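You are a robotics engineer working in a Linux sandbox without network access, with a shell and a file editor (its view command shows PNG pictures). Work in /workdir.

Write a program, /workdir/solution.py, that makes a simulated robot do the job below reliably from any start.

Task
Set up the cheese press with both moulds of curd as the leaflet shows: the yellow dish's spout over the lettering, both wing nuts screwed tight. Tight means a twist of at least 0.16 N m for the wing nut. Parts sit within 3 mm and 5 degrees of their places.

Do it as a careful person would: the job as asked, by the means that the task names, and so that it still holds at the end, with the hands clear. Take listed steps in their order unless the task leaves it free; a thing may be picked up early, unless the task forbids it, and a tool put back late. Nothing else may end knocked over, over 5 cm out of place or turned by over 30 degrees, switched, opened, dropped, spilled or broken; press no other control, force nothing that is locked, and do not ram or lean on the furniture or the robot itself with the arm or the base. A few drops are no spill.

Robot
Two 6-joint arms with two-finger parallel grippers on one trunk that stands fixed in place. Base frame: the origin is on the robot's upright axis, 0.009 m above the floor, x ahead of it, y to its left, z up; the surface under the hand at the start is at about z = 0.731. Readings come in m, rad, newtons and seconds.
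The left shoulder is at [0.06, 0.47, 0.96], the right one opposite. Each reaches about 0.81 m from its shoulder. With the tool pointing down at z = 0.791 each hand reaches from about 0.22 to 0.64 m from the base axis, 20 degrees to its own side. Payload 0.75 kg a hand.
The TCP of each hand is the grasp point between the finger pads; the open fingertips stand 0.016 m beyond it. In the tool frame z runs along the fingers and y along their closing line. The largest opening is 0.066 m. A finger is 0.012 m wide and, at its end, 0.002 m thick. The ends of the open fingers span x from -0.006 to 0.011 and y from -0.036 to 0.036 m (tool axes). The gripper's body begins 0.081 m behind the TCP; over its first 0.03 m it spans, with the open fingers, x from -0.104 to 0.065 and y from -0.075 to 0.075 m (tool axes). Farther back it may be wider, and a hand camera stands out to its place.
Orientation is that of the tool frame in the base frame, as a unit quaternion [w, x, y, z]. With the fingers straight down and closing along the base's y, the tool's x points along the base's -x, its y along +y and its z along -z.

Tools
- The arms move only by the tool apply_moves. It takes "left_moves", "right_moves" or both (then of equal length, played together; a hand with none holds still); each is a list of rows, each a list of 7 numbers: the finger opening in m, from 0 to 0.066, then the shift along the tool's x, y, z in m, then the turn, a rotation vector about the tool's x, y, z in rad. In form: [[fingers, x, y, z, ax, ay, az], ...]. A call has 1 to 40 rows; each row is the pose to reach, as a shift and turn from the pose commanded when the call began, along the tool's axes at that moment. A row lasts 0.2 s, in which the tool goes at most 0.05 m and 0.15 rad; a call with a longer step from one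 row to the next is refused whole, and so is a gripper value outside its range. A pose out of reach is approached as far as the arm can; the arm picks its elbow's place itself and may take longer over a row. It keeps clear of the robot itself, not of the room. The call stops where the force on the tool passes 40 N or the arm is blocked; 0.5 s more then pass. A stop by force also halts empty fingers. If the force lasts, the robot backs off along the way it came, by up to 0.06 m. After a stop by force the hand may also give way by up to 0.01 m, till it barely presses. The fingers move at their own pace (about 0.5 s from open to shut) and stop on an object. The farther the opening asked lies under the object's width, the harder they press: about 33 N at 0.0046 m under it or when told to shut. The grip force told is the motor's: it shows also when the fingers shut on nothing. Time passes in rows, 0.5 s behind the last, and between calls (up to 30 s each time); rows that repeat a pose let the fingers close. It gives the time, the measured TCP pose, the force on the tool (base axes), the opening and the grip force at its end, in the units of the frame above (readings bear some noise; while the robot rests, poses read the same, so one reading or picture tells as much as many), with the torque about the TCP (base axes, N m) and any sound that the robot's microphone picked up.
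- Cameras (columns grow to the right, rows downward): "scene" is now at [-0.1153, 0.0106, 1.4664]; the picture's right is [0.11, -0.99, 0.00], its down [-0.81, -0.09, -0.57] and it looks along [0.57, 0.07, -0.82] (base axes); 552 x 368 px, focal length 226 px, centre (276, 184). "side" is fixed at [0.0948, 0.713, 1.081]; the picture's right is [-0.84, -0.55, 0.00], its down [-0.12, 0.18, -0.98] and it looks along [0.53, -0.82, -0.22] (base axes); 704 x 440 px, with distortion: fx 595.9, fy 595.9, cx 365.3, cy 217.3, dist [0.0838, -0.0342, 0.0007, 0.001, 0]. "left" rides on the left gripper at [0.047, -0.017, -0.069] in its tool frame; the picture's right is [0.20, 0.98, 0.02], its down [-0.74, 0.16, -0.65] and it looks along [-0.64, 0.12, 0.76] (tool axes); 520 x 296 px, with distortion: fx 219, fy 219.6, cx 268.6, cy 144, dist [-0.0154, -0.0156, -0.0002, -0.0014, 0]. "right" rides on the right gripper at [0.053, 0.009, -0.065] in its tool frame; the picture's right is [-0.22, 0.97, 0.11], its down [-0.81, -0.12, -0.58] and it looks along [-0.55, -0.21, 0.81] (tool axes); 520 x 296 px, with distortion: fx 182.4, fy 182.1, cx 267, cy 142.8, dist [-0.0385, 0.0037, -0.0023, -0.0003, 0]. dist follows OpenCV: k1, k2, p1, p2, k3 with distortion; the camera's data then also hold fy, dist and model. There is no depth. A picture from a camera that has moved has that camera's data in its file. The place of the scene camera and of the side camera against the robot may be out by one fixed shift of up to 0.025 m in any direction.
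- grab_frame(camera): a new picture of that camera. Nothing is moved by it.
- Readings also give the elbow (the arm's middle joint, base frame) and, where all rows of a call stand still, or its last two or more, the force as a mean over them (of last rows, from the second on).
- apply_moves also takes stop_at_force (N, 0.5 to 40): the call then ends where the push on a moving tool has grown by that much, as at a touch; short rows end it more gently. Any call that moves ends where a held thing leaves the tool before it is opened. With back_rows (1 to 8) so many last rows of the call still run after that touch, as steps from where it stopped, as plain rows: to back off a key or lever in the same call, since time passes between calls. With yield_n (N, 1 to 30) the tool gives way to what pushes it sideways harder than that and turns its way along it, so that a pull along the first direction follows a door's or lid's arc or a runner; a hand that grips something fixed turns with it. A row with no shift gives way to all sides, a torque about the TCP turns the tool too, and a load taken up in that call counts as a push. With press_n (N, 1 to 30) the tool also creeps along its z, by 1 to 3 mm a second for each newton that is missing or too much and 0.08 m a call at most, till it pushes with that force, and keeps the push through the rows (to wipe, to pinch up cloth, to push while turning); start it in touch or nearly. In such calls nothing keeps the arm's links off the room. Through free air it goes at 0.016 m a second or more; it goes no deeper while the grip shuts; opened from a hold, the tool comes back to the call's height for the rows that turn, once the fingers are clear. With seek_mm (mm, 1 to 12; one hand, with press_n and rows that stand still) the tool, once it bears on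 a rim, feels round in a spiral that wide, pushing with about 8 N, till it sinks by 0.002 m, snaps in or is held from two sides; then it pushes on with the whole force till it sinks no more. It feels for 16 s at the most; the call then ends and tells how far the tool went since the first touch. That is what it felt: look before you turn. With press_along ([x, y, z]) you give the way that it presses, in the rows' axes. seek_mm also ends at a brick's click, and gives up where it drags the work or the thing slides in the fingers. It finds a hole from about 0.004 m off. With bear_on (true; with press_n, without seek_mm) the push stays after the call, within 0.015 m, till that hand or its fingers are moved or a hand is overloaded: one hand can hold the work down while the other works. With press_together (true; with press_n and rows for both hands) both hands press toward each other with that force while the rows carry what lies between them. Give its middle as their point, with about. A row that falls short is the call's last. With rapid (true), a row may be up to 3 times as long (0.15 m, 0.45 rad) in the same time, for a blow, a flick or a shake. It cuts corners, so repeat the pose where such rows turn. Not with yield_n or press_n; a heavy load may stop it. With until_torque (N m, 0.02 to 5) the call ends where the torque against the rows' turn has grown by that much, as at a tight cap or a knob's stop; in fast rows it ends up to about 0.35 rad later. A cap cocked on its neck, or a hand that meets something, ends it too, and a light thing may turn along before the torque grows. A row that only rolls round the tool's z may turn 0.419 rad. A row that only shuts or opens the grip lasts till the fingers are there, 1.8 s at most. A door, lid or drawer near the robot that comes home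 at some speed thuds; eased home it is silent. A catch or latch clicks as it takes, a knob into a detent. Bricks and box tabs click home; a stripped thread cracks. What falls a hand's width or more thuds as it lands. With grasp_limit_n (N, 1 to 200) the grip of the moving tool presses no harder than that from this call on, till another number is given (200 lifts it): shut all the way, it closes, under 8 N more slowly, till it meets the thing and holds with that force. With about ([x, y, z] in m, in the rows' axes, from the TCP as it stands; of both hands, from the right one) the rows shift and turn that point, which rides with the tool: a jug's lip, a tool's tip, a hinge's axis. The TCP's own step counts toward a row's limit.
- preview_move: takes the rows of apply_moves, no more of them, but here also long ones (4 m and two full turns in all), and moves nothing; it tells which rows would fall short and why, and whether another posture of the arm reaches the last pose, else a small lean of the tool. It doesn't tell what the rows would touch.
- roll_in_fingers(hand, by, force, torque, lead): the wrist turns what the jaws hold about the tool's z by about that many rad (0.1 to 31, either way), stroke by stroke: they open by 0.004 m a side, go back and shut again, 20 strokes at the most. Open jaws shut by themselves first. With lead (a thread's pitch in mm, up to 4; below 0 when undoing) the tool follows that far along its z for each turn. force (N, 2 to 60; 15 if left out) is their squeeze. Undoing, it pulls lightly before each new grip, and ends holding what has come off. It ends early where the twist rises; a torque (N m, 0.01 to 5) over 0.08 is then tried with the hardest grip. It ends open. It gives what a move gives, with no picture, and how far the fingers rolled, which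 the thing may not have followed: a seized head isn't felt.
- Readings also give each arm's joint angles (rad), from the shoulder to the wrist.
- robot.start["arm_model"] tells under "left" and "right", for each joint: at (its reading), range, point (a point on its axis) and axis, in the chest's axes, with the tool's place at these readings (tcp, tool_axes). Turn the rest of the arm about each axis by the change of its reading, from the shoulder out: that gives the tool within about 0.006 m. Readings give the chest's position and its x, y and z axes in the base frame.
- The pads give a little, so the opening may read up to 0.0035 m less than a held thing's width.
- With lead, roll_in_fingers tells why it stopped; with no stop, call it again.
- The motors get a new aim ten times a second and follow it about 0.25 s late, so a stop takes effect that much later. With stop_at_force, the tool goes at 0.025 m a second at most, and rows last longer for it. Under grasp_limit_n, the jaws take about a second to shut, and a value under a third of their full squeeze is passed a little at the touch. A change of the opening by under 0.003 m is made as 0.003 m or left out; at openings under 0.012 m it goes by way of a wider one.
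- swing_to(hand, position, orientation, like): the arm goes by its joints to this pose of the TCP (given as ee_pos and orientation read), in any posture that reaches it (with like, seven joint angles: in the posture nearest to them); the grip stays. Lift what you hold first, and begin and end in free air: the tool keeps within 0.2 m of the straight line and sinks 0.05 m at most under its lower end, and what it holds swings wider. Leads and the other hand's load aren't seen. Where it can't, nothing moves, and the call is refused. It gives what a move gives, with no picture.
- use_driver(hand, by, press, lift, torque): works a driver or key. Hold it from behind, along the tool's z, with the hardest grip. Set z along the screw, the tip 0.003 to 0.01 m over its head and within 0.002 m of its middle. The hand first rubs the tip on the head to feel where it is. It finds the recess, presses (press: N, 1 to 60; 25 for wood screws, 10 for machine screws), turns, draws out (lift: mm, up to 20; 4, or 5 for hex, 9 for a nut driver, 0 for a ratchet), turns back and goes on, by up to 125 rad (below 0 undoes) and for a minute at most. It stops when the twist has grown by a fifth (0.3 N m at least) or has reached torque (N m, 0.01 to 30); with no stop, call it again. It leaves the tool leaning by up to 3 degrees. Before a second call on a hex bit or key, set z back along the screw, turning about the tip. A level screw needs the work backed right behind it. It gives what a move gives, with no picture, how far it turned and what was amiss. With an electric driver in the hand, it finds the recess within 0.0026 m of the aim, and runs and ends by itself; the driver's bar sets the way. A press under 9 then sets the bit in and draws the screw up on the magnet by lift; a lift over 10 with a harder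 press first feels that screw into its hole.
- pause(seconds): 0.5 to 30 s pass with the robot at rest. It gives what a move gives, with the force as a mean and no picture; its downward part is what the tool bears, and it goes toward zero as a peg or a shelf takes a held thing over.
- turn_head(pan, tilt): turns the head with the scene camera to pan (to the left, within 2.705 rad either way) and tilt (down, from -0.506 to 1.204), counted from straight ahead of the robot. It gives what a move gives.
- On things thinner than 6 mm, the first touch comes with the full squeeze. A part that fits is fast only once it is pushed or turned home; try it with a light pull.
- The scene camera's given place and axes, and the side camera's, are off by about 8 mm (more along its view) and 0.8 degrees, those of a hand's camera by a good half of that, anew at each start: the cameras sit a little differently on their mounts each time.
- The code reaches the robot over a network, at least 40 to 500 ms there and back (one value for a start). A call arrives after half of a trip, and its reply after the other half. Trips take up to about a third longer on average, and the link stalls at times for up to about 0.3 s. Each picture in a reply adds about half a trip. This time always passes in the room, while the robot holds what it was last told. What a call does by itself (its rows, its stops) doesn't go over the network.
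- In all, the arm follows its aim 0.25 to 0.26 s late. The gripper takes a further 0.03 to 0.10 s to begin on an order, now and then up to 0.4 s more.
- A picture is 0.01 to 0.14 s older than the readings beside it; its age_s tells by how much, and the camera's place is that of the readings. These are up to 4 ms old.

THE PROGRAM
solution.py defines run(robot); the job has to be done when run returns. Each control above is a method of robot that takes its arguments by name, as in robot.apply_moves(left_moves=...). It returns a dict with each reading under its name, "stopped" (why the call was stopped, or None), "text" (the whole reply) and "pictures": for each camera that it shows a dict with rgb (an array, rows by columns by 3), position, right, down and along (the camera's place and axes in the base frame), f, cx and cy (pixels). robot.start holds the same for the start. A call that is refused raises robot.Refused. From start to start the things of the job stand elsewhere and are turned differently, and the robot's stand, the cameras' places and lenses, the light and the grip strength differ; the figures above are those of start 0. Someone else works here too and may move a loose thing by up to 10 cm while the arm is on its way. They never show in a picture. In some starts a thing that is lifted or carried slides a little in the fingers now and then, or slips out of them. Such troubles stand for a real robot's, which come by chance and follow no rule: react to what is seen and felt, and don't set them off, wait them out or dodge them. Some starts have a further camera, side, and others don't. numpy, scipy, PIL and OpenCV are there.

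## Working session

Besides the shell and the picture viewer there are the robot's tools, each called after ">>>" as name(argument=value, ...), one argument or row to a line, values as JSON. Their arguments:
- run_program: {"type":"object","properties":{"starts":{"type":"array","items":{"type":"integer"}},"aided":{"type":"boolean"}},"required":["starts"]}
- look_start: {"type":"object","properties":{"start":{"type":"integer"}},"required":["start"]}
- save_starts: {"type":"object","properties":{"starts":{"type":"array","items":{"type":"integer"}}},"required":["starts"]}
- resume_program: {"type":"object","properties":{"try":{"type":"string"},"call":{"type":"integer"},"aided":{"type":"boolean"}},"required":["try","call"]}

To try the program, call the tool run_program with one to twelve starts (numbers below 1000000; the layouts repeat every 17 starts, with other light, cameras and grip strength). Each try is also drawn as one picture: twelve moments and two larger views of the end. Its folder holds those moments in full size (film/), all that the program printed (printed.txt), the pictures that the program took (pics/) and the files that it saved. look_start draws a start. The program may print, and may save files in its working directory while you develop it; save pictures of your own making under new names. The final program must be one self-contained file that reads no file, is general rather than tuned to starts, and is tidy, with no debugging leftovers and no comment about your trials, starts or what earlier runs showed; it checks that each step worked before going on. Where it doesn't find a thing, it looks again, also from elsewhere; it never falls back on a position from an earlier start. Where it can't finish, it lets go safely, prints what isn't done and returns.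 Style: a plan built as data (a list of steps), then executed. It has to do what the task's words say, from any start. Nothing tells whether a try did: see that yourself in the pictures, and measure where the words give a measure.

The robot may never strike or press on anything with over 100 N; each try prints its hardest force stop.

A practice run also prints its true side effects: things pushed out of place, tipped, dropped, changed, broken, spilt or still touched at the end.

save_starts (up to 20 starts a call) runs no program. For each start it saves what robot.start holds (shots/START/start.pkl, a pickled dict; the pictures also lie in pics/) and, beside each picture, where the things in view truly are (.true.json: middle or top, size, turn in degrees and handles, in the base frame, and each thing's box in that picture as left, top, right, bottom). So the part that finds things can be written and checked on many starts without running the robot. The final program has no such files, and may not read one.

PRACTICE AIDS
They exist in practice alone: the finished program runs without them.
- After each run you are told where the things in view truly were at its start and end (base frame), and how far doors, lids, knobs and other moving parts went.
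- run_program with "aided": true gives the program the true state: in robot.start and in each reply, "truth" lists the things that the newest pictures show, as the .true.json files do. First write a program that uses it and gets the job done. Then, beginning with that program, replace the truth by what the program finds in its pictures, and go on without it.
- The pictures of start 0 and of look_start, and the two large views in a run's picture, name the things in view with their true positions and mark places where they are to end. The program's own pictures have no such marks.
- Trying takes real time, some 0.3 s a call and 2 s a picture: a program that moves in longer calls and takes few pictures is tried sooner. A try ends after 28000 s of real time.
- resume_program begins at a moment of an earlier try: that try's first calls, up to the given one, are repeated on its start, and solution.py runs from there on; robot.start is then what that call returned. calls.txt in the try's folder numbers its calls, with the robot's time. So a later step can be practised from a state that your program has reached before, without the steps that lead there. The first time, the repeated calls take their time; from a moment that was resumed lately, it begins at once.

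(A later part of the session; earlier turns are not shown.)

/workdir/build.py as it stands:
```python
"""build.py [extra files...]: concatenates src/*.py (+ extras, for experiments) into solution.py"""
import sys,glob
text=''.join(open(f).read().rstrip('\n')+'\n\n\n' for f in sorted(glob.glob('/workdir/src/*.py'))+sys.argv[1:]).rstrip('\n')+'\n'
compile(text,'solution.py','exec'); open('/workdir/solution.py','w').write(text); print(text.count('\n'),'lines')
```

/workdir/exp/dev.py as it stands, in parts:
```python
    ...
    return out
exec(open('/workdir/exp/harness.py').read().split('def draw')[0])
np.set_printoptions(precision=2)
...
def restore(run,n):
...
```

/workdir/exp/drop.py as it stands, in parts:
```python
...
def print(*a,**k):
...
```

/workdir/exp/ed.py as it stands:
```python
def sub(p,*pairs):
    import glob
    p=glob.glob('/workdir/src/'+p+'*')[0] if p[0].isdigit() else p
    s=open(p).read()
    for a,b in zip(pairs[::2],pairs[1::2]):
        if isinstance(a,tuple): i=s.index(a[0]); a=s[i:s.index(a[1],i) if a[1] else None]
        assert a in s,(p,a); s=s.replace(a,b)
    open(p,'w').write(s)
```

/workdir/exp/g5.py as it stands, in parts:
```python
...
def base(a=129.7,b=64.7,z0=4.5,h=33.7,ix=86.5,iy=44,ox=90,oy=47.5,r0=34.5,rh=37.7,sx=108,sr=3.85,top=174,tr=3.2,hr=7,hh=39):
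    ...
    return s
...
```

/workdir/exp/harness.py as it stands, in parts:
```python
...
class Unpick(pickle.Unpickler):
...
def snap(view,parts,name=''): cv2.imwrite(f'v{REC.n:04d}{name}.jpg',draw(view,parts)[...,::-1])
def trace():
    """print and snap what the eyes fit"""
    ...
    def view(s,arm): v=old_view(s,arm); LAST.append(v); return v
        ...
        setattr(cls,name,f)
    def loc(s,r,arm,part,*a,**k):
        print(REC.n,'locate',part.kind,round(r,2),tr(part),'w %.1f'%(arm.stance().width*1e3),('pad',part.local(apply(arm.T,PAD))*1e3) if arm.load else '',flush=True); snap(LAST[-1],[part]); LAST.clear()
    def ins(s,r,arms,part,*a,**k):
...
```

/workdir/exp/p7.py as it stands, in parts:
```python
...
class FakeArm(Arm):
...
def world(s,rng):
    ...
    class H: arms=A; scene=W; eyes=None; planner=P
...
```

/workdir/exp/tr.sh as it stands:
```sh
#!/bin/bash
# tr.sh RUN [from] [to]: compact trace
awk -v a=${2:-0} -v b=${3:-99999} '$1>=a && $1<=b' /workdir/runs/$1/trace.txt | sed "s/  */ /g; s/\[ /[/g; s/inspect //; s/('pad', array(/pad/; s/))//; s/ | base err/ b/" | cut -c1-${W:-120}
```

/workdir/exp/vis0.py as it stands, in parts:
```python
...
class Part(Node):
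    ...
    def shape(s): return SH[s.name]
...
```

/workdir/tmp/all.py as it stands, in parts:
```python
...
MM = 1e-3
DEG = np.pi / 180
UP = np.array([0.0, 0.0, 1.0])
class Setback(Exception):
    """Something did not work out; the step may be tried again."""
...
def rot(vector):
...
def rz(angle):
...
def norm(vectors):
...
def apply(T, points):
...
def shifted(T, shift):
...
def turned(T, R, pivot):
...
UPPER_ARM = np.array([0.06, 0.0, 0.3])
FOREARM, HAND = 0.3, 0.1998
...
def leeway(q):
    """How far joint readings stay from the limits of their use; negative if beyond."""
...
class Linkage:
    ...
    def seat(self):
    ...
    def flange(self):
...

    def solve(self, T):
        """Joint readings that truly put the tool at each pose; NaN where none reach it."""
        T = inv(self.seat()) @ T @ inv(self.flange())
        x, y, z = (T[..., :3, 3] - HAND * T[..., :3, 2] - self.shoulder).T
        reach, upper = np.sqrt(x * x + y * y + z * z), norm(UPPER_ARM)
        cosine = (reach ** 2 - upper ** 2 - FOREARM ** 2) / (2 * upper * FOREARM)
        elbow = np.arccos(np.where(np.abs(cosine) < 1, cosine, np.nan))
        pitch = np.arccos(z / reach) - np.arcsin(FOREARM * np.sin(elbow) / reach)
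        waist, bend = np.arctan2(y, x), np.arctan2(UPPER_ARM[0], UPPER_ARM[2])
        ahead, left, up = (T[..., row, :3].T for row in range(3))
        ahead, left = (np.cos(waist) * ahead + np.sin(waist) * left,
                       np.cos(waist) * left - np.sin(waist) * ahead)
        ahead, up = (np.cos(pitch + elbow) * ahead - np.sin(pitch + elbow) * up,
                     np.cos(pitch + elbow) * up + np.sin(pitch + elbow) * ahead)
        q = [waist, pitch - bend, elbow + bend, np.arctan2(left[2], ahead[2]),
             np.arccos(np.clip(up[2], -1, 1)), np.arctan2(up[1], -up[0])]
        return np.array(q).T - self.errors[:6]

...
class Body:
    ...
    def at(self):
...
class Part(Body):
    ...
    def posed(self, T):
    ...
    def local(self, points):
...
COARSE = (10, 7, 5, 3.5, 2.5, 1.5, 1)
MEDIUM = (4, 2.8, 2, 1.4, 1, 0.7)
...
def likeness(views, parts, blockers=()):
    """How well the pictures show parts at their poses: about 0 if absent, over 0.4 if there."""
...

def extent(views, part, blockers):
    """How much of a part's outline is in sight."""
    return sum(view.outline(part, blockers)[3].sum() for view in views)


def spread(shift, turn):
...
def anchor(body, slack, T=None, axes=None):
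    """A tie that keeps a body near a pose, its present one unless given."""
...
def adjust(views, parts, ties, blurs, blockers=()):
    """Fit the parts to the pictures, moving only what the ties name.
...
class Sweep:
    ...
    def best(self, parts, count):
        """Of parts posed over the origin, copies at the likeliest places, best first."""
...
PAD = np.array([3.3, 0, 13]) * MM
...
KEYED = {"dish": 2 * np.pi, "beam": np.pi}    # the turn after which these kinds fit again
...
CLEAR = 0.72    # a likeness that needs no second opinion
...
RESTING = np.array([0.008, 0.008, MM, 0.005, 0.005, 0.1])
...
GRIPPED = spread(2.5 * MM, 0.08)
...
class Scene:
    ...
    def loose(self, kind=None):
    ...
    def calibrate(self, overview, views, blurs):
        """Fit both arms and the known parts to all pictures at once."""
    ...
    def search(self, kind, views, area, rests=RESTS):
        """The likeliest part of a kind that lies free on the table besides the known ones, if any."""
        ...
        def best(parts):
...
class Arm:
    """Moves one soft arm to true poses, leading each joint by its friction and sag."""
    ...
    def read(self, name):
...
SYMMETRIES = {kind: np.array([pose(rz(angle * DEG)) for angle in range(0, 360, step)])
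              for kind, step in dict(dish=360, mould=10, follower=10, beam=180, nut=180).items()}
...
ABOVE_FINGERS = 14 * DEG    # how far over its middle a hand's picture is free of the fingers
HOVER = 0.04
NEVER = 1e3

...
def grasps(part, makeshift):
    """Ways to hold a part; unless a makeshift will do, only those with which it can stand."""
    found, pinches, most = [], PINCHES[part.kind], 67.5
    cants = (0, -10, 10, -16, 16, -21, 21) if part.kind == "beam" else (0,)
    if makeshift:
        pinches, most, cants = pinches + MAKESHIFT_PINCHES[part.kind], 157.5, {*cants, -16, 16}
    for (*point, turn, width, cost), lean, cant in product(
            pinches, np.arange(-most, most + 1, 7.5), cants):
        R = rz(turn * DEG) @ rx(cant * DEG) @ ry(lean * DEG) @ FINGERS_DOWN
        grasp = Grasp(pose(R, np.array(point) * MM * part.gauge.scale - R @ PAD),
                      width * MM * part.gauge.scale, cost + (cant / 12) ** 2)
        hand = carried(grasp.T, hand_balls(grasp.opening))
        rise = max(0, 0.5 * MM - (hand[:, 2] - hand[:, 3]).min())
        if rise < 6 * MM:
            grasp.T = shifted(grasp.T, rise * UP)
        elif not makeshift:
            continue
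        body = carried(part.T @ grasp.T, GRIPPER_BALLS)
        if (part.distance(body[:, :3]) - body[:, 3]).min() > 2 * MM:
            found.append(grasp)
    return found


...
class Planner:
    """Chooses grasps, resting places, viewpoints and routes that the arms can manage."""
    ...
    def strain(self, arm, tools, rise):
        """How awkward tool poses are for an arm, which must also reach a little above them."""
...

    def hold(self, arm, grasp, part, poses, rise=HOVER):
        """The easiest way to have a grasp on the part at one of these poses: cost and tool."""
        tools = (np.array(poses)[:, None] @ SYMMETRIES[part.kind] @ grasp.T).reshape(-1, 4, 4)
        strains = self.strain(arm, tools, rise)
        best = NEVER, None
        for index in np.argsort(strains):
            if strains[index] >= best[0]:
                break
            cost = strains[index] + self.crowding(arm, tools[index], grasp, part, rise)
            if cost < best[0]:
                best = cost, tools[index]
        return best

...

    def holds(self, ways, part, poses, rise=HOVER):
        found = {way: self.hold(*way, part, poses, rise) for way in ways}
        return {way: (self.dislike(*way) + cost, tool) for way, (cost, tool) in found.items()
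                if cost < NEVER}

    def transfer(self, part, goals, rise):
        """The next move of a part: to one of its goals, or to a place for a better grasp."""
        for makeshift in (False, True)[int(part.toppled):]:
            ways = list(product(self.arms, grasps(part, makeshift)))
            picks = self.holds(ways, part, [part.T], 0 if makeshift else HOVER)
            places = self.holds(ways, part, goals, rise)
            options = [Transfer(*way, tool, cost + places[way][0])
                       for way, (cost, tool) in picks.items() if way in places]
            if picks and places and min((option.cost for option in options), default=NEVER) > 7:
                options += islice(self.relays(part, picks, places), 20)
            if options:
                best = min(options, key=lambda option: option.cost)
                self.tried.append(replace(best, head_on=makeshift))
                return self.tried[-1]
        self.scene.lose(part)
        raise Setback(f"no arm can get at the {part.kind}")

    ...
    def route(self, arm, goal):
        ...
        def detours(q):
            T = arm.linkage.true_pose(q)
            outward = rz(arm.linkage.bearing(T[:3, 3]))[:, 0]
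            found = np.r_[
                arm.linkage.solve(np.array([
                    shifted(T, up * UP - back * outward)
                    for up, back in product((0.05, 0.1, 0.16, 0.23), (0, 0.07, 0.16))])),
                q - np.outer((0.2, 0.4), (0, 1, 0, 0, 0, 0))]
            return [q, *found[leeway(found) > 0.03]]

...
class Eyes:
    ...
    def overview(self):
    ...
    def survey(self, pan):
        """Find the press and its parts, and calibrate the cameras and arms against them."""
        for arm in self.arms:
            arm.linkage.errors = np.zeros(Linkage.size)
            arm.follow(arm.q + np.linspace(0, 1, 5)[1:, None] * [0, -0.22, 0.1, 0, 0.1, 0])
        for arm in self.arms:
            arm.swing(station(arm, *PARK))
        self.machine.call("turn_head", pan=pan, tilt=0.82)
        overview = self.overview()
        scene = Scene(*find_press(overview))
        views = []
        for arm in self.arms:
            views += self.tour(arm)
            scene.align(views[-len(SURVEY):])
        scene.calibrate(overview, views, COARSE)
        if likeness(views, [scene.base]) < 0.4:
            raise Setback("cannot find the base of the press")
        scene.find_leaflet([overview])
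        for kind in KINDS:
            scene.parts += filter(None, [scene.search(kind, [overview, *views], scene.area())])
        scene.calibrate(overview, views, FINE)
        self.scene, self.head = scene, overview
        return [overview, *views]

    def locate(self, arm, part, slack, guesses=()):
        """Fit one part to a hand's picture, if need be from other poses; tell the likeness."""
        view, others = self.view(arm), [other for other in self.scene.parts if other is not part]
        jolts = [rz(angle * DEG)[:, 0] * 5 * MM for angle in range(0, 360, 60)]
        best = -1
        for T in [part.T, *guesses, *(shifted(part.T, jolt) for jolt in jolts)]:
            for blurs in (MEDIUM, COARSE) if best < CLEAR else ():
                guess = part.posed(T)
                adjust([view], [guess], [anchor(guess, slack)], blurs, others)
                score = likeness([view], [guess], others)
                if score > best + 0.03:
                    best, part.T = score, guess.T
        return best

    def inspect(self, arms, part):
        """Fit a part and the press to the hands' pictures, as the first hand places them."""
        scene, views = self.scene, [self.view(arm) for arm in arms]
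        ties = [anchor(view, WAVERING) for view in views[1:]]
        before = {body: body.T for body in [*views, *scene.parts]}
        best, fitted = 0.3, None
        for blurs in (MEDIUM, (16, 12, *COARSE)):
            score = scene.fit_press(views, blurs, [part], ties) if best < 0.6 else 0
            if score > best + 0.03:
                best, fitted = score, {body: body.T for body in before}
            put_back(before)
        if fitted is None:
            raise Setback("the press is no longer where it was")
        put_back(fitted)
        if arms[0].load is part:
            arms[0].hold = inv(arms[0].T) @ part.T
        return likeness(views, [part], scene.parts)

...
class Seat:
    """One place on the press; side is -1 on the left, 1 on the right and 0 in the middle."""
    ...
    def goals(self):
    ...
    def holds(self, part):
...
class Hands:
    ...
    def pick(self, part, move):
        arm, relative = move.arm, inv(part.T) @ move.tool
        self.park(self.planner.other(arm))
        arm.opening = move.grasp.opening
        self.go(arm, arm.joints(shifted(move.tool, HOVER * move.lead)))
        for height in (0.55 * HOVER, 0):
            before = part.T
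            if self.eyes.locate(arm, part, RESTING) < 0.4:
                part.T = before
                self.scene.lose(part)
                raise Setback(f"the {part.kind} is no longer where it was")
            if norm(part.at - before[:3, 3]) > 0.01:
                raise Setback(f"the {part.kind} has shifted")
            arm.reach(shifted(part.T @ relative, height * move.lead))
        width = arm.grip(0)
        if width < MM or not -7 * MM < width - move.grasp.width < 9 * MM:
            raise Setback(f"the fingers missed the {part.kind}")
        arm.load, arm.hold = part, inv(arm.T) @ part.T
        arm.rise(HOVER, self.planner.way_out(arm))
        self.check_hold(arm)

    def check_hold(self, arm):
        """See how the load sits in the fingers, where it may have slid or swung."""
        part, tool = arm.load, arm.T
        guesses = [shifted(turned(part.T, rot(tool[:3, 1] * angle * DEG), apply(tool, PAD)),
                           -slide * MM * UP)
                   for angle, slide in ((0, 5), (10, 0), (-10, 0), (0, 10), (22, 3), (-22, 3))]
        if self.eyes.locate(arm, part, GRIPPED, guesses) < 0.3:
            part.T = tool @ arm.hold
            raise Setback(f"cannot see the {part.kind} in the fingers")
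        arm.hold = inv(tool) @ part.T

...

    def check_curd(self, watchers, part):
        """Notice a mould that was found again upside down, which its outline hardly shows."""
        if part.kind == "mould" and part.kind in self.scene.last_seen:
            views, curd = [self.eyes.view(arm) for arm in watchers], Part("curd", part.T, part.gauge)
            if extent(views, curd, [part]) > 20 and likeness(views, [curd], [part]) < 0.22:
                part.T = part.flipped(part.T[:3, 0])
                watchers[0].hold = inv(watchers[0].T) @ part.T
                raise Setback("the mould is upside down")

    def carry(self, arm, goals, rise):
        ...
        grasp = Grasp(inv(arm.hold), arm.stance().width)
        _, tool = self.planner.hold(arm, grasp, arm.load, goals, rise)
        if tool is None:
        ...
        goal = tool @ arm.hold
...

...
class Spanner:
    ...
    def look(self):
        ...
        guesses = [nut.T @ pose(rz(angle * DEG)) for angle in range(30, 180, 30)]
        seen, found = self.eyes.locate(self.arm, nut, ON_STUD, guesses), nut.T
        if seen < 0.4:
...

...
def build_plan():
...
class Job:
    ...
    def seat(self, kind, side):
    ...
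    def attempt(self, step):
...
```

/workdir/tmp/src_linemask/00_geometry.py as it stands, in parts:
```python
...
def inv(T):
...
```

```bash
cd /workdir && cat > exp/b1.py <<'EOF'
import glob,re,sys
rows=[]
for f in sorted(sum((glob.glob(f'/workdir/runs/{a}*/trace.txt') for a in sys.argv[1:]),[])):
    L=open(f,errors='ignore').read().split('\n'); st=int(f.split('start')[1].split('/')[0]); out=[]
    for i,l in enumerate(L):
        if '== transfer beam' in l:
            m=re.search(r'pad \[ *(\S+).*lean (\S+) cant (\S+) cost (\S+)(.*)',l); t=[]; e=''; n=0
            for k in L[i+1:]:
                if '== transfer' in k or '####' in k: break
                if "('pad'" in k: t.append(re.search(r'tilt (\S+)',k).group(1) if 'tilt' in k else '?')
                if 'inspect' in k: n+=1
                if 'SETBACK' in k: e=k.split('(',1)[1][:28]
            out.append(f"x{float(m[1]):.0f} l{m[2]} c{m[3]} ${float(m[4]):.0f}{' R' if m[5].strip() else ''} {','.join(t[:2])} i{n} {e}")
    if out: rows.append((st%17,f.split('/')[-2][:3],' | '.join(out[:2])))
for r in sorted(rows): print(*r)
EOF
python exp/b1.py 030 031 032 035 036; cat exp/p7.py
```

```text
0 032 x0 l22 c-21 $8 18.1/9,5.3/10 i13 
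0 035 x0 l22 c-21 $8 17.4/11,2.6/7 i4 
1 032 x0 l23 c0 $3 0.6/0,1.0/1 i4 
2 035 x0 l27 c16 $6 7.5/9,1.3/2 i4 
3 030 x19 l38 c-0 $13 1.3/1,0.2/1 i4 
3 032 x19 l38 c-0 $12 1.1/1,4.1/0 i4 
4 032 x0 l30 c21 $9 9.4/10,0.6/1 i4 
4 035 x0 l34 c-16 $9 11.0/11,0.4/0 i4 
5 030 x38 l40 c16 $15 2.7/2,1.6/5 i4 
5 032 x-38 l40 c-16 $16 6.2/15,1.6/9 i53 'the beam does not go in') [ | x0 l15 c0 $0 5.4/0,6.5/6 i7 
6 035 x19 l36 c21 $15 11.8/16,3.1/4 i4 
7 030 x77 l30 c-21 $23 10.7/15,10.8/14 i4 
7 036 x77 l30 c-21 $24  i0 'the beam has shifted') ['fi | x77 l42 c21 $26 5.4/18,1.8/18 i23 'the beam does not go in') [
8 030 x-116 l30 c0 $25 0.5/1,3.6/4 i4 
8 036 x80 l37 c-0 $23 0.5/1,0.4/0 i4 
9 036 x-113 l30 c-21 $29 18.0/26,23.0/24 i28 'the right arm was stopped:  | x0 l23 c-1 $1  i0 'the beam is no longer where
10 030 x0 l38 c-0 $7 1.6/0,1.1/2 i8 
10 036 x0 l37 c-0 $6 1.7/1,0.3/1 i4 
11 031 x0 l25 c10 $4 3.5/7,1.8/4 i4 
11 036 x0 l25 c10 $4 3.8/10,2.3/6 i4 
12 031 x0 l36 c21 $10 3.7/14,4.2/11 i4 
12 036 x0 l36 c21 $10 3.3/8,0.5/4 i7 
13 031 x79 l22 c0 $17 0.3/0,0.8/1 i4 
13 035 x79 l22 c0 $17 2.1/1,0.4/2 i4 
13 036 x-79 l30 c0 $17 0.5/1,0.2/0 i4 
14 031 x0 l27 c16 $6 5.0/11,2.3/5 i4 
14 035 x0 l27 c16 $6 6.0/8,1.8/2 i4 
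14 036 x0 l27 c16 $6 5.3/11,2.4/6 i4 
15 032 x0 l22 c16 $6 4.2/6,1.1/1 i7 "out of the right arm's reac | x0 l31 c1 $1 0.6/0,0.9/1 i4 
15 036 x0 l22 c16 $6 6.5/8,3.8/5 i0 "out of the right arm's reac | x0 l30 c0 $1  i0 'the right arm was stopped: 
16 032 x0 l30 c0 $4 5.7/2,1.8/3 i9 
16 035 x0 l30 c-0 $4 1.5/1,0.8/1 i4 
16 036 x0 l30 c0 $4 0.4/0,1.2/1 i4 
"""offline planning over the layouts, from the true places"""
from dev import *
import json
class FakeArm(Arm):
    def __init__(s,h,L): s.side=h; s.linkage=L; s.opening=OPEN; s.q0=station(s,*PARK)
    def stance(s): return Stance(s.linkage,s.q0,s.linkage.read_pose(s.q0),s.opening)
def world(s,rng):
    T=[]
    for f in glob.glob(f'/workdir/shots/{s}/pics/*.true.json'):
        j=json.load(open(f)); T+=j if isinstance(j,list) else j['things']
    tp=truth_parts(T); b=[t for t in tp if t.kind=='board'][0]; base=[t for t in tp if t.kind=='base'][0]
    W=Scene(b,base); W.parts+=[t for t in tp if t.kind not in('board','base')]
    W.leaflet=Part('leaflet',b.T@pose(rx(60*DEG),(0,.24,.12)),Gauge(1)); A=[]
    for h,m in zip(SIDES,MOUNTS):
        L=Linkage(h); L.errors[:6]=rng.uniform(-1,1,6)*[.03,.006,.012,.1,.05,.07]; L.mount=m; A.append(FakeArm(h,L))
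    return W,A
import s11; V=s11.load('018_start0')[0]; MOUNTS=[V[1].stance.linkage.mount,V[9].stance.linkage.mount]
def go(P,a,q):
    try: r=P.route(a,q); o=''
    except Setback: o='!'
    a.q0=q; return o
def plan(W,A):
    P=Planner(W,A); out=''
    for kind in('dish','mould','follower','beam','nut'):
        for side in ((0,) if kind in KEYED else (-1,1)):
            seat=Seat(W,kind,side); G=seat.goals(); out+=f'|{kind[:1]}'
            if not W.loose(kind): out+='?'; p=Part(kind,G[0],W.gauge); W.parts.append(p); W.seated[kind,side]=p; continue
            p=max(W.loose(kind),key=lambda p:side*W.base.local(p.at)[0])
            for leg in range(4):
                try: t=P.transfer(p,G,seat.rise)
                except Setback as e: out+=' NONE'; break
                a=t.arm; a.opening=t.grasp.opening; out+=f' {a.side[0]}{180-tilt(t.tool)/DEG:.0f}:{t.cost:.0f}'+(f'x{abs(apply(t.grasp.T,PAD)[0])*1e3:.0f}' if kind in KEYED else '')+(f'c{abs(np.arcsin(t.tool[2,1]))/DEG:.0f}' if kind=='beam' else '')
                out+=go(P,a,a.joints(shifted(t.tool,HOVER*t.lead))); a.load=p; a.hold=inv(t.grasp.T); a.opening=t.grasp.width
                rise=seat.rise if t.stopover is None else HOVER
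                c,T=P.hold(a,t.grasp,p,G if t.stopover is None else [t.stopover],rise)
                out+=go(P,a,a.joints(shifted(T,rise*UP))); p.T=T@a.hold; a.load=None; a.opening=t.grasp.opening
                out+=go(P,a,station(a,*PARK))
                if t.stopover is None: break
            p.T=G[0]; W.seated[kind,side]=p; P.tried.clear()
    class H: arms=A; scene=W; eyes=None; planner=P
    for side in (-1,1):
        try: S=Spanner(H,W.seated['nut',side]); out+=f'|T {S.arm.side[0]}{S.lean/DEG:.0f}/{S.stroke/DEG:.0f}'
        except Setback: out+='|T NONE'
    return out
if __name__=='__main__':
  for s in map(int,sys.argv[1:]):
    t0=time.time(); out=plan(*world(s,np.random.default_rng(s))); print(s%17,round(time.time()-t0),out,flush=True)
```

```bash
cd /workdir/exp && cat > p8.py <<'EOF'
from p7 import *
for s in map(int,sys.argv[1:]):
  for stack in (0,1):
    W,A=world(s,np.random.default_rng(s)); P=Planner(W,A)
    if stack:
        for kind in('dish','mould','follower'):
            for side in ((0,) if kind in KEYED else (-1,1)):
                G=Seat(W,kind,side).goals(); L=W.loose(kind)
                p=L[0] if L else Part(kind,G[0],W.gauge)
                if not L: W.parts.append(p)
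                p.T=G[0]; W.seated[kind,side]=p
    b=W.loose('beam')[0]; ways=list(product(A,grasps(b,False))); H=P.holds(ways,b,[b.T]); best={}
    for (a,g),(c,t) in H.items():
        k=(round(abs(apply(g.T,PAD)[0])*1e3/W.gauge.scale),round(abs(np.arcsin(t[2,1]))/DEG)); best[k]=min(best.get(k,1e3),c-g.cost)
    print(s%17,stack,b.at[:2],(W.base.local(b.at)[:2]*1e3).round(),' '.join(f'x{k[0]}c{k[1]}:{v:.0f}' for k,v in sorted(best.items(),key=lambda e:e[1]+e[0][0]/12+(e[0][1]/12)**2+e[0][0]*e[0][1]/100)[:7]))
EOF
python p8.py 17 19 21 22 23 24 25 26 29 30; ls ../shots/26/pics
```

```text
0 0 [ 0.7  -0.26] [106. 142.] x0c21:6 x20c21:6 x40c21:5 x80c21:5 x116c21:7
0 1 [ 0.7  -0.26] [106. 142.] x0c21:6 x20c21:6 x40c21:5 x80c21:5 x116c21:7
2 0 [ 0.66 -0.17] [-61. 168.] x0c16:2 x0c10:3 x0c21:1 x20c10:2 x20c16:1 x80c0:3 x40c10:2
2 1 [ 0.66 -0.17] [-61. 168.] x0c16:2 x0c10:3 x0c21:1 x20c10:2 x20c16:1 x80c0:3 x40c10:2
4 0 [ 0.65 -0.14] [-19. 156.] x0c21:2 x0c16:3 x20c16:2 x20c21:2 x40c16:2 x40c10:7 x40c21:1
4 1 [ 0.65 -0.14] [-19. 156.] x0c16:3 x0c21:2 x20c16:2 x20c21:2 x40c16:2 x40c10:7 x40c21:1
5 0 [ 0.63 -0.08] [-21. 132.] x0c21:5 x20c21:3 x20c16:7 x40c16:3 x40c21:2 x80c10:5 x80c16:2
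5 1 [ 0.63 -0.08] [-21. 132.] x40c16:4 x20c16:9 x40c21:3 x80c10:5 x80c16:2 x116c10:2 x20c21:18
6 0 [ 0.66 -0.1 ] [ 15. 155.] x0c21:7 x20c21:3 x40c16:4 x20c16:10 x40c21:2 x80c10:5 x80c16:2
6 1 [ 0.66 -0.1 ] [ 15. 155.] x0c21:8 x20c21:3 x40c16:4 x20c16:10 x40c21:2 x80c10:5 x80c16:2
7 0 [0.63 0.01] [ -6. 129.] x116c10:4 x80c21:5 x116c16:5 x116c21:2 x80c16:19 x80c10:26
7 1 [0.63 0.01] [ -6. 129.] x116c10:4 x80c21:5 x116c16:5 x116c21:2 x80c16:19 x80c10:26
8 0 [ 0.64 -0.04] [-42. 138.] x116c0:4 x80c0:12 x80c10:6 x40c10:14 x80c16:5 x116c10:5 x20c16:21
8 1 [ 0.64 -0.04] [-42. 138.] x116c0:4 x80c0:12 x80c10:16 x40c10:25 x116c10:15 x116c16:16
9 0 [ 0.66 -0.06] [ 14. 167.] x116c21:4
9 1 [ 0.66 -0.06] [ 14. 167.] x116c21:4
12 0 [ 0.62 -0.08] [ 22. 138.] x0c21:3 x20c21:2 x20c16:7 x40c16:3 x40c21:2 x80c16:2 x80c10:10
12 1 [ 0.62 -0.08] [ 22. 138.] x0c21:3 x20c21:2 x20c16:7 x40c16:3 x40c21:2 x80c16:2 x80c10:10
13 0 [ 0.62 -0.12] [-16. 112.] x80c0:3 x116c0:2 x40c0:9 x40c10:5 x0c10:17 x80c10:3 x0c16:17
13 1 [ 0.62 -0.12] [-16. 112.] x80c0:3 x116c0:2 x40c0:9 x116c10:2 x80c10:14 x20c0:28 x80c16:15
000_left.json
000_left.png
000_left.true.json
000_right.json
000_right.png
000_right.true.json
000_scene.json
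000_scene.png
000_scene.true.json
000_side.json
000_side.png
000_side.true.json
```

```bash
cd /workdir && for f in runs/03[256]_*/trace.txt; do echo -n "$(echo $f | cut -c6-16): "; grep -a "inspect beam\|locate beam" $f | head -10 | awk '{printf "%s%s ", substr($2,1,1), $4}'; echo; done | grep "l0"; grep -a "beam" runs/036_start60/trace.txt | head -14 | cut -c1-150
```

```text
032_start32: l0.84 l0.85 l0.88 l0.85 i0.87 i0.84 i0.87 i0.88 i0.82 i0.84 
032_start33: l0.83 l0.82 l0.92 l0.87 i0.84 i0.83 i0.84 i0.82 i0.84 i0.81 
032_start34: l0.85 l0.85 l0.78 l0.75 i0.68 i0.63 i0.76 i0.77 i0.25 l0.7 
032_start35: l0.84 l0.81 l0.83 l0.8 i0.8 i0.82 i0.79 i0.72 
032_start37: l0.88 l0.88 l0.85 l0.82 i0.86 i0.8 i0.84 i0.76 
032_start38: l0.86 l0.83 l0.85 l0.84 i0.83 i0.83 i0.85 i0.77 
032_start39: l0.68 l0.59 l0.56 l0.57 i0.42 l0.45 i0.34 i0.22 l0.46 i0.24 
035_start47: l0.84 l0.86 l0.89 l0.84 i0.9 i0.89 i0.82 i0.77 
035_start48: l0.84 l0.85 l0.81 l0.81 i0.82 i0.84 i0.89 i0.74 
035_start50: l0.81 l0.8 l0.94 l0.86 i0.83 i0.8 i0.79 i0.77 
035_start51: l0.84 l0.82 l0.83 l0.75 i0.75 i0.8 i0.77 i0.7 
035_start53: l0.83 l0.8 l0.86 l0.86 i0.86 i0.84 i0.87 i0.75 
035_start55: l0.7 l0.64 l0.79 l0.81 i0.84 i0.88 i0.84 i0.78 
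035_start57: l0.8 l0.8 l0.81 l0.83 i0.85 i0.81 i0.88 i0.74 
036_start58: l0.61 l0.77 l0.79 l0.78 l0.75 i0.72 i0.67 i0.68 i0.68 i0.7 
036_start59: l0.88 l0.85 l0.91 l0.86 i0.82 i0.85 i0.85 i0.78 
036_start60: l0.67 l0.7 l0.56 l0.74 i0.29 l0.78 i0.31 i0.26 l0.72 i0.3 
036_start61: l0.87 l0.84 l0.87 l0.88 i0.91 i0.89 i0.89 i0.82 
036_start62: l0.81 l0.81 l0.93 l0.86 i0.86 i0.84 i0.84 i0.74 
036_start63: l0.81 l0.8 l0.89 l0.87 i0.81 i0.77 i0.81 i0.83 i0.8 i0.83 
036_start64: l0.84 l0.74 l0.76 l0.73 i0.8 i0.78 i0.78 i0.75 
036_start65: l0.85 l0.86 l0.86 l0.85 i0.83 i0.82 i0.84 i0.74 
036_start66: l0.81 l0.85 l0.87 l0.85 l0.87 l0.84 l0.82 l0.74 l0.75 l0.84 
036_start67: l0.83 l0.82 l0.93 l0.85 i0.87 i0.85 i0.86 i0.78 
575 ####  lower the beam over the studs clock 1411.5 cpu 295 real 1652
576 == transfer beam right pad [-112.8    0.    13.6] lean 30 cant -21 cost 28.7 
580 locate beam 0.67 err [-0.8 -1.3 -0.3] tilt 0.0/0 w 43.8 
584 locate beam 0.7 err [-1.  -1.3  0.3] tilt 0.1/0 w 43.8 
590 locate beam 0.56 err [-16.4  -2.2   7.3] tilt 18.0/26 w 30.6 ('pad', array([-112. ,   -1. ,   17.4]))
592 locate beam 0.74 err [-15.  -2.   1.] tilt 23.0/24 w 30.6 ('pad', array([-114. ,   -1.1,   19.3]))
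597 inspect beam 0.29 [  9.7  -5.1 178.4] 1.7 err [-19.   -2.2  24.9] tilt 3.8/15 | base err [-1.7 -0.1 -0.7]
597 locate beam 0.78 err [-16.4   0.2  25.5] tilt 3.4/15 w 30.4 ('pad', array([-112. ,   -1.8,   17.4]))
597 inspect beam 0.31 [  7.2  -5.2 177.8] 2.0 err [-19.1  -1.4  25.1] tilt 3.6/15 | base err [-1.7 -1.5  0. ]
600 inspect beam 0.26 [  0.7   1.8 174.2] -0.1 err [-18.8  -0.8  24.5] tilt 2.6/14 | base err [-1.5 -1.8 -0. ]
600 locate beam 0.72 err [-17.1   0.2  24.6] tilt 2.3/14 w 30.3 ('pad', array([-112.5,   -1.7,   17.8]))
600 inspect beam 0.3 [  3.    2.7 170.9] -0.9 err [-16.7  -1.9  21. ] tilt 6.0/14 | base err [-1.5 -0.9 -0.3]
603 inspect beam 0.33 [ -0.   -3.4 178.8] 1.1 err [-20.2  -2.1  20.8] tilt 3.5/12 | base err [-1.5 -1.1 -0.3]
603 locate beam 0.79 err [-18.8  -1.2  21.3] tilt 3.5/12 w 30.3 ('pad', array([-112.6,   -1.6,   18. ]))
```

```bash
cd /workdir && grep -a "SETBACK" runs/036_start59/trace.txt | cut -c1-170; W=150 exp/tr.sh 036_start59 60 112; awk '$1>=84 && $1<=102' runs/036_start59/log.txt | cut -c1-230
```

```text
77 SETBACK Setback("out of the left arm's reach") ['fit:2012', 'insert:1975', 'glide:1327', 'joints:1290']
147 SETBACK Setback('the mould is no longer where it was') ['fit:2010', 'pick:1901']
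221 SETBACK Setback('the mould is no longer where it was') ['fit:2010', 'pick:1901']
62 lettering 0.53
62 #### put the dish on the base, spout over the lettering clock 80.5 cpu 66 real 325
63 == transfer dish left pad [29.9 -40.5 15. ] lean 38 cant 0 cost 11.3 
66 locate dish 0.82 err [-5.6 3.1 0.3] tilt 0.7/0 w 15.6 
68 locate dish 0.77 err [-5.8 2.6 0.6] tilt 0.7/0 w 15.6 
74 locate dish 0.71 err [-5.1 2.6 0.4] tilt 1.6/1 w 3.6 pad[30.6, -40.5, 12.6]
77 locate dish 0.74 err [-3. -0.6 0.9] tilt 3.6/4 w 3.6 pad[30.3, -40.5, 13.4]
77 SETBACK Setback("out of the left arm's reach") ['fit:2012', 'insert:1975', 'glide:1327', 'joints:1290']
84 #### put the dish on the base, spout over the lettering clock 154.0 cpu 72 real 387
86 == transfer dish right pad [-29.9 -40.5 15. ] lean 15 cant 3 cost 2.4 
89 locate dish 0.79 err [-3.8 -0.4 8.6] tilt 2.1/0 w 16.1 
93 locate dish 0.81 err [-4.1 0.2 4.7] tilt 1.9/0 w 16.1 
97 locate dish 0.83 err [-3.2 1.6 1.2] tilt 2.4/2 w 3.6 pad[-28.2, -40.6, 18.5]
99 locate dish 0.83 err [-2.9 2.3 1.4] tilt 0.7/1 w 3.6 pad[-28.1, -40.6, 18.8]
104 dish 0.8 [2.2 -0.3 48.5] -0.1 err [-2.6 2.3 1.1] tilt 0.8/1 b [-3.7 1.2 0.3]
107 dish 0.8 [-0.1 -0.2 41.4] 0.1 err [-2.9 1.6 0.9] tilt 0.2/1 b [-4. 1.4 0.4]
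110 dish 0.79 [-0.6 0.4 35.3] 0.5 err [-3.2 1.9 0.6] tilt 0.3/0 b [-3.7 2.1 0.2]
84 apply_moves left {'left_moves': 3} 154.0 None [0.4643, -0.1005, 0.9075] [0.6, -0.4, -1.6] [0.13, 0.15, -0.11] 0.0175 0.1 ['stops so far: 1, the hardest at 40 N']
85 apply_moves left {'left_moves': 40} 163.1 None [0.3593, 0.6095, 1.03] [7.5, 3.4, 0.6] [0.02, -0.22, 0.03] 0.0175 0.1 ['stops so far: 1, the hardest at 40 N']
87 apply_moves left {'left_moves': 2} 165.4 None [0.3575, 0.6104, 1.0254] [-2.0, 0.0, 1.4] [0.08, -0.23, 0.02] 0.0175 0.0 ['stops so far: 1, the hardest at 40 N']
88 apply_moves right {'right_moves': 34} 173.0 None [0.4637, -0.0312, 0.8842] [-11.5, -11.5, -0.9] [0.13, -0.22, -0.02] 0.0161 0.0 ['stops so far: 1, the hardest at 40 N']
90 apply_moves right {'right_moves': 4} 174.9 None [0.4585, -0.0361, 0.8533] [14.8, 12.6, -3.0] [-0.15, 0.22, 0.08] 0.0161 0.1 ['stops so far: 1, the hardest at 40 N']
91 apply_moves right {'right_moves': 4} 176.4 None [0.4591, -0.0356, 0.8559] [7.3, 6.3, -3.7] [-0.13, 0.0, 0.01] 0.0161 0.1 ['stops so far: 1, the hardest at 40 N']
92 apply_moves right {'right_moves': 3} 177.7 None [0.4595, -0.034, 0.8608] [14.4, 13.6, -1.8] [-0.1, 0.21, 0.08] 0.0161 0.2 ['stops so far: 1, the hardest at 40 N']
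94 apply_moves right {'right_moves': 5} 179.8 None [0.4568, -0.0343, 0.8359] [1.8, 1.0, 3.6] [-0.1, 0.24, 0.1] 0.0161 0.1 ['stops so far: 1, the hardest at 40 N']
95 apply_moves right {'right_moves': 2} 180.9 None [0.4564, -0.0345, 0.8359] [9.4, 9.2, 1.4] [-0.39, 0.13, 0.05] 0.0036 32.6 ['stops so far: 1, the hardest at 40 N']
96 apply_moves right {'right_moves': 7} 183.2 None [0.4524, -0.0376, 0.8677] [3.1, 2.6, -8.2] [0.3, -0.04, -0.07] 0.0036 32.8 ['stops so far: 1, the hardest at 40 N']
98 apply_moves right {'right_moves': 2} 184.7 None [0.4675, -0.0489, 0.8662] [16.1, 14.9, -4.4] [-0.04, 0.33, 0.04] 0.0036 33.1 ['stops so far: 1, the hardest at 40 N']
100 apply_moves right {'right_moves': 5} 186.8 None [0.4669, -0.0492, 0.8443] [-0.4, 0.7, 1.6] [-0.14, 0.21, 0.05] 0.0036 32.9 ['stops so far: 1, the hardest at 40 N']
102 apply_moves left {'left_moves': 29} 194.1 None [0.4966, 0.0388, 0.8857] [-8.1, 5.4, 3.6] [-0.17, -0.05, -0.24] 0.066 0.1 ['stops so far: 1, the hardest at 40 N']
```

```bash
cd /workdir && awk '$1>=75 && $1<=84' runs/036_start59/log.txt | cut -c1-330; cat > exp/c5.py <<'EOF'
"""c5.py RUN n: replay one attempt with the source in tmp/src_bak5 semantics, printing all Setbacks"""
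from dev import *
import dev,traceback
run,n=sys.argv[1],int(sys.argv[2])
init=Exception.__init__
def ini(s,*a): init(s,*a); print(dev.REC.n,'raise',a,[f.name for f in traceback.extract_stack()][2:-1])
Setback.__init__=ini
if 'old' in sys.argv: Arm.steady=lambda s:None
l=[l for l in open(f'/workdir/runs/{run}/trace.txt') if l.startswith(f'{n} ####')][0]
J=restore(run,n); J.attempt([p for p in build_plan() if p.words in l][0])
EOF
cd exp; python c5.py 036_start59 62 old
```

```text
75 apply_moves left {'left_moves': 40} 138.6 None [0.4544, -0.0814, 1.133] [-10.9, 12.2, -7.6] [-0.13, 0.02, 0.02] 0.0036 32.8 []
76 apply_moves left {'left_moves': 13} 141.9 None [0.4646, -0.1015, 0.8655] [-5.2, 6.8, 0.0] [0.01, 0.26, -0.05] 0.0036 32.8 []
78 apply_moves left {'left_moves': 2} 143.4 None [0.4636, -0.1001, 0.8605] [2.3, -2.9, -3.6] [-0.09, 0.08, 0.0] 0.0036 32.5 []
79 apply_moves left {'left_moves': 6} 145.3 None [0.4626, -0.1009, 0.8924] [-9.4, 9.1, -0.9] [-0.23, -0.08, 0.09] 0.0036 32.9 []
80 apply_moves left {'left_moves': 2} 147.4 None [0.462, -0.101, 0.8953] [-0.5, 0.4, -1.4] [-0.2, 0.05, 0.07] 0.0036 33.0 []
81 apply_moves left {'left_moves': 2} 149.6 None [0.4614, -0.1002, 0.8937] [1.8, -1.8, -3.0] [-0.11, 0.11, 0.0] 0.0036 33.1 []
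82 apply_moves left {'left_moves': 17} 151.7 stopped in row 7 (left hand): the force on the tool passed its limit at 40 N (the readings are from after the stop); the commanded pose is now the measured one [0.4584, -0.0928, 0.8455] [-8.9, 8.4, -1.9] [-0.17, -0.13, 0.14] 0.0036 33.1 ['stops so far: 1, the hardest at 40 N', 'stoppe
83 apply_moves left {'left_moves': 2} 152.8 None [0.4615, -0.0982, 0.8746] [-12.0, 12.7, 1.0] [-0.21, -0.12, 0.11] 0.0175 0.0 ['stops so far: 1, the hardest at 40 N']
84 apply_moves left {'left_moves': 3} 154.0 None [0.4643, -0.1005, 0.9075] [0.6, -0.4, -1.6] [0.13, 0.15, -0.11] 0.0175 0.1 ['stops so far: 1, the hardest at 40 N']
77 raise ("out of the left arm's reach",) ['seat', 'fit', 'insert', 'glide', 'joints']
Could not put the dish on the base, spout over the lettering: out of the left arm's reach.
79 raise ('no clear way for the left arm',) ['recover', 'set_aside', 'set_down', 'carry', 'go', 'route']
80 raise ('no clear way for the left arm',) ['recover', 'set_aside', 'set_down', 'carry', 'go', 'route']
82 raise ('the left arm was stopped: stopped in row 7 (left hand): the force on the tool passed its limit at 40 N (the readings are from after the stop); the commanded pose is now the measured one',) ['recover', 'lower', 'glide', 'follow', 'play']
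```

```bash
cd /workdir/exp && grep -n "steady" ../src/40_arm.py && python - <<'EOF'
from ed import sub
sub('45',
"            return [q, *found[leeway(found) > 0.03]]","            return [q, *found[leeway(found) > min(0.03, leeway(q) - 0.01)]]",
"cost + (cant / 12) ** 2)","cost * (1 + abs(cant) / 25) + (cant / 12) ** 2)",
'''    def hold(self, arm, grasp, part, poses, rise=HOVER):
        """The easiest way to have a grasp on the part at one of these poses: cost and tool."""
        tools = (np.array(poses)[:, None] @ SYMMETRIES[part.kind] @ grasp.T).reshape(-1, 4, 4)
        strains = self.strain(arm, tools, rise)
''','''    def hold(self, arm, grasp, part, poses, rise=HOVER, reserve=0.0):
        """The easiest way to have a grasp on the part at one of these poses: cost and tool.

        The arm should be able to stretch farther by the reserve, in case the part shifts.
        """
        tools = (np.array(poses)[:, None] @ SYMMETRIES[part.kind] @ grasp.T).reshape(-1, 4, 4)
        lack = np.clip(reserve - arm.linkage.reserve(tools), 0, reserve)
        strains = self.strain(arm, tools, rise) + lack / (1.5 * MM)
''',
'''    def holds(self, ways, part, poses, rise=HOVER):
        found = {way: self.hold(*way, part, poses, rise) for way in ways}
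''','''    def holds(self, ways, part, poses, rise, reserve=0.0):
        found = {way: self.hold(*way, part, poses, rise, reserve) for way in ways}
''',
'''            places = self.holds(ways, part, goals, rise)
''','''            firm = [(arm, grasp) for arm, grasp in ways if grasp.cost < 8]
            places = self.holds(firm, part, goals, rise, RESERVE)
''',
"HOVER = 0.04\n","HOVER, RESERVE = 0.04, 0.02\n")
sub('00','''    def solve(self, T):
        """Joint readings that truly put the tool at each pose; NaN where none reach it."""
        T = inv(self.seat()) @ T @ inv(self.flange())
        x, y, z = (T[..., :3, 3] - HAND * T[..., :3, 2] - self.shoulder).T
''','''    def to_wrist(self, T):
        return T[..., :3, 3] - HAND * T[..., :3, 2] - self.shoulder

    def reserve(self, T):
        """How much farther the arm could stretch than each pose needs."""
        return norm(UPPER_ARM) + FOREARM - norm(self.to_wrist(T))

    def solve(self, T):
        """Joint readings that truly put the tool at each pose; NaN where none reach it."""
        T = inv(self.seat()) @ T @ inv(self.flange())
        x, y, z = self.to_wrist(T).T
''')
sub('20','''def extent(views''','''def slid(views, part, blockers):
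    """The pose along a long part's own length at which it looks most alike."""
    shifts = np.linspace(-0.8, 0.8, 161) * part.shape.radius
    return max((shifted(part.T, shift * part.T[:3, 0]) for shift in sorted(shifts, key=abs)),
               key=lambda T: likeness(views, [part.posed(T)], blockers))


def extent(views''')
sub('50','''        scene.calibrate(overview, views, COARSE)
''','''        scene.calibrate(overview, views, COARSE)
        scene.board.T = slid([overview, *views], scene.board, scene.parts)
        scene.calibrate(overview, views, MEDIUM)
''',
('    def locate(self','    def inspect(self'),'''    def locate(self, arms, part, slack, guesses=()):
        """Fit one part to the hands' pictures, if need be from other poses; tell the likeness.

        Of the beam a hand sees too little, so the head helps.
        """
        long = part.kind == "beam"
        views = [self.view(arm) for arm in arms] + ([self.overview()] if long else [])
        others = [other for other in self.scene.parts if other is not part]
        jolts = [shifted(part.T, rz(angle * DEG)[:, 0] * 5 * MM) for angle in range(0, 360, 60)]

        def starts():
            yield from (part.T, *guesses, *jolts)
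            if long:
                yield slid(views, part, others)

        best = -1
        for T in starts():
            for blurs in (MEDIUM, COARSE) if long or best < CLEAR else ():
                guess = part.posed(T)
                adjust(views, [guess], [anchor(guess, slack)], blurs, others)
                score = likeness(views, [guess], others)
                if score > best + 0.03:
                    best, part.T = score, guess.T
        return best

''')
sub('60','self.eyes.locate(arm, part, RESTING)','self.eyes.locate([arm], part, RESTING)',
('    def check_hold(self','    def check_curd('),'''    def check_hold(self, watchers):
        """See how the first arm's load sits in the fingers, where it may have slid or swung."""
        arm = watchers[0]
        part, tool = arm.load, arm.T
        pad, closing, across = apply(tool, PAD), tool[:3, 1], part.T[:3, 1]
        rolls = [np.eye(3)]
        if part.kind == "beam":    # it tends to turn its faces square to the pads
            rolls.append(rot(0.7 * np.cross(across, closing) * (across @ closing)))
        guesses = [shifted(turned(part.T, rot(closing * angle * DEG) @ roll, pad), -slide * MM * UP)
                   for angle, slide in ((0, 5), (10, 0), (-10, 0), (0, 10), (22, 3), (-22, 3))
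                   for roll in rolls]
        slack = np.maximum(GRIPPED, spread(0.08 * norm(pad - part.middle), 0))
        if self.eyes.locate(watchers, part, slack, guesses) < 0.3:
            part.T = tool @ arm.hold
            raise Setback(f"cannot see the {part.kind} in the fingers")
        arm.hold = inv(tool) @ part.T

    def watch(self, watchers):
        """Place the first arm's load against the press."""
        part = watchers[0].load
        if self.eyes.inspect(watchers, part) < (0.8 if part.kind == "beam" else 0.5):
            self.check_hold(watchers)
            self.eyes.inspect(watchers, part)

''','self.check_hold(arm)','self.check_hold([arm])',
'self.planner.hold(arm, grasp, arm.load, goals, rise)','self.planner.hold(arm, grasp, arm.load, goals, rise, RESERVE)')
sub('65','self.eyes.locate(self.arm, nut','self.eyes.locate([self.arm], nut')
sub('harness.py','''    def loc(s,r,arm,part,*a,**k):
''','''    def loc(s,r,arms,part,*a,**k):
        arm=arms[0]
        if part.kind=='beam': snap(s.overview(),[part],'o')
''','snap(LAST[-1],[part]); LAST.clear()','snap(LAST[-len(arms)],[part]); LAST.clear()')
sub('p7.py','[t.stopover],rise)','[t.stopover],rise,RESERVE)')
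EOF
(python p7.py 17 18 19 20 21 22 23 24 > ../tmp/a.txt &  python p7.py 25 26 27 28 29 30 31 32 33 > ../tmp/b.txt; wait); cat ../tmp/a.txt ../tmp/b.txt
```

```text
83:                self.steady()
99:            self.steady()
144:    def steady(self):
0 11 |d l8:8x0 r8:2x29|m l22:6 r15:0|m r0:0|f l38:8 r15:1|f r0:0|b r22:13x0c21|n r30:3|n r8:1|T r-50/90|T r-5/180
1 10 |d l45:11x82|m r15:0|m r0:0|f l30:2|f r0:0|b r15:2x0c0|n r38:3|n r15:1|T l-35/90|T r0/180
2 11 |d l8:7x0 r8:2x0|m l53:11 r0:0|m r0:0|f r8:1|f r0:0|b r31:6x0c10|n r8:1|n r0:1|T r-15/90|T r0/180
3 10 |d l0:4x28|m l8:0|m r15:2|f l8:1|f r15:1|b l38:11x19c0|n r30:13 l0:0|n r15:1|T l0/180|T r-20/90
4 11 |d l8:6x0 r8:1x0|m r8:0|m r0:0|f l52:5|f l38:8 r0:0|b r34:8x0c16|n r22:2|n r0:0|T r-35/90|T r0/180
5 11 |d l0:7x0 r15:2x0|m l38:5|m r0:0|f l45:4|f r0:0|b r40:19x19c16|n r30:3|n r0:0|T l-45/90|T r0/180
6 11 |d l0:8x0 r8:2x28|m r15:0|m r0:0|f l38:3|f r30:2|b r42:15x0c21|n r30:3|n r0:0|T l-45/90|T r0/180
7 10 |d l8:5x29|m l30:1|m r15:2|f l15:1|f r22:1|b r39:41x111c10 r38:2x0c0|n r53:10|n r15:7|T l-20/90|T r-20/90
8 12 |d l0:7x0 r8:2x30|m r15:0|m r0:0|f l38:2|f l52:5|b r38:26x80c0|n r0:7 l22:1|n r0:0|T l-40/90|T r0/180
9 12 |d l38:6x29|m l38:3|m l0:5 r0:0|f r15:1|f r8:0|b r30:52x113c21 r23:1x0c0|n r30:8|n r8:1|T l-30/90|T r0/180
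10 10 |d l22:4x0|m r30:2|m r38:2|f l8:0|f l22:1|b l38:6x0c0|n r52:10|n r15:1|T l0/180|T r-25/90
11 12 |d l8:6x0 r8:0x0|m l68:8|m r0:0|f l52:6|f r0:0|b r25:4x0c10|n r22:2|n r0:0|T r-30/90|T r0/180
12 10 |d l38:8x30|m l38:2|m l38:3|f r15:1|f r0:0|b r36:10x0c21|n r30:11|n r0:0|T l-25/90|T r0/180
13 12 |d r23:3x0|m r8:0|m r0:0|f l45:5|f l38:8 r0:0|b r22:17x79c0|n r30:7|n r0:0|T r-45/90|T r0/180
14 12 |d r45:12x82|m l0:5 r0:0|m r0:0|f l52:5|f r15:1|b r27:6x0c16|n r15:1|n r0:0|T r-25/90|T r0/180
15 7 |d l8:5x30|m l22:1|m r22:2|f l30:2|f r15:1|b r27:6x0c16|n r45:6|n r15:1|T l-15/90|T r-15/90
16 11 |d l0:15x0 l45:10x81|m r15:0|m r0:0|f l30:2|f l45:5|b r30:4x0c0|n r30:7|n r0:0|T l-35/90|T r0/180
```

```bash
cd /workdir && for f in runs/03[0-6]_*/trace.txt; do s=$(echo $f | sed 's/.*start\([0-9]*\).*/\1/'); echo "$((s%17)) $s $(grep -a '== transfer dish' $f | head -3 | sed 's/.*transfer dish//' | tr -s ' ' | tr '\n' '|' | cut -c1-170) $(grep -ac 'inspect dish' $f)"; done | sort -n | grep "^1 \|^14 \|^16 \|^12 \|^9 "
```

```text
1 35  left pad [-81.9 0. 15.8] lean 45 cant 0 cost 11.3 | 5
1 52  left pad [-81.9 0. 15.8] lean 45 cant 0 cost 11.3 | left pad [ 0. 40.1 13.8] lean 0 cant 0 cost 15.7 [465. 200. 747.1]| left pad [-81.9 0. 15.8] lean 45 cant -0 cost 10. 7
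9 43  left pad [ 29.2 -39.5 14.6] lean 33 cant 5 cost 6.0 | 7
9 43  left pad [ 29.2 -39.5 14.6] lean 33 cant 5 cost 6.0 | right pad [-29.2 -39.5 14.6] lean 14 cant -4 cost 2.5 | right pad [-29.2 -39.5 14.6] lean 7 cant 2 cost 2.4 | 22
9 60  left pad [ 29.2 -39.5 14.6] lean 33 cant 5 cost 6.0 | 4
12 29  left pad [ 29.8 -40.4 14.9] lean 30 cant -0 cost 6.7 | 4
12 46  left pad [ 29.8 -40.4 14.9] lean 30 cant -0 cost 6.6 | 4
12 63  left pad [ 29.8 -40.4 14.9] lean 30 cant -0 cost 6.6 | 4
14 31  right pad [-82.4 0. 15.9] lean 45 cant 0 cost 12.3 | 4
14 48  right pad [-82.3 0. 15.9] lean 45 cant 0 cost 12.3 | 4
14 65  right pad [-82.4 0. 15.9] lean 45 cant 0 cost 12.3 | right pad [-82.4 0. 15.9] lean 45 cant -0 cost 11.5 | 4
16 33  left pad [ 0. 39.4 13.6] lean 0 cant -0 cost 15.3 [465. 200. 745.]| left pad [ 29.1 -39.4 14.6] lean 8 cant -0 cost 10.0 [315. -80. 735.9]| right pad [-29.1 -39.4 14.6]  13
16 50  left pad [29.1 39.4 14.6] lean 23 cant -0 cost 10.6 [ 315. -160. 734.6]| right pad [-29.1 -39.4 14.6] lean 8 cant -0 cost 2.2 | right pad [-29.1 -39.4 14.6] lean 13 cant 14
16 67  left pad [29.1 39.4 14.6] lean 22 cant -0 cost 10.7 [ 315. -160. 734.9]| right pad [-29.1 -39.4 14.6] lean 8 cant -0 cost 2.3 | 7
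```

```bash
cd /workdir && cat exp/noscrew.py exp/drop.py; python build.py exp/harness.py exp/full.py exp/noscrew.py; echo "036_start60 575" > tmp/resume.txt
```

```text
SKIP='tighten'
SKIP='tighten'; DROP=1
import builtins
def print(*a,**k):
    if 'test drop' not in str(a[0]): builtins.print(*a,**k)
DROPS='mould follower beam nut'; ATTEMPTS=7
2579 lines
```

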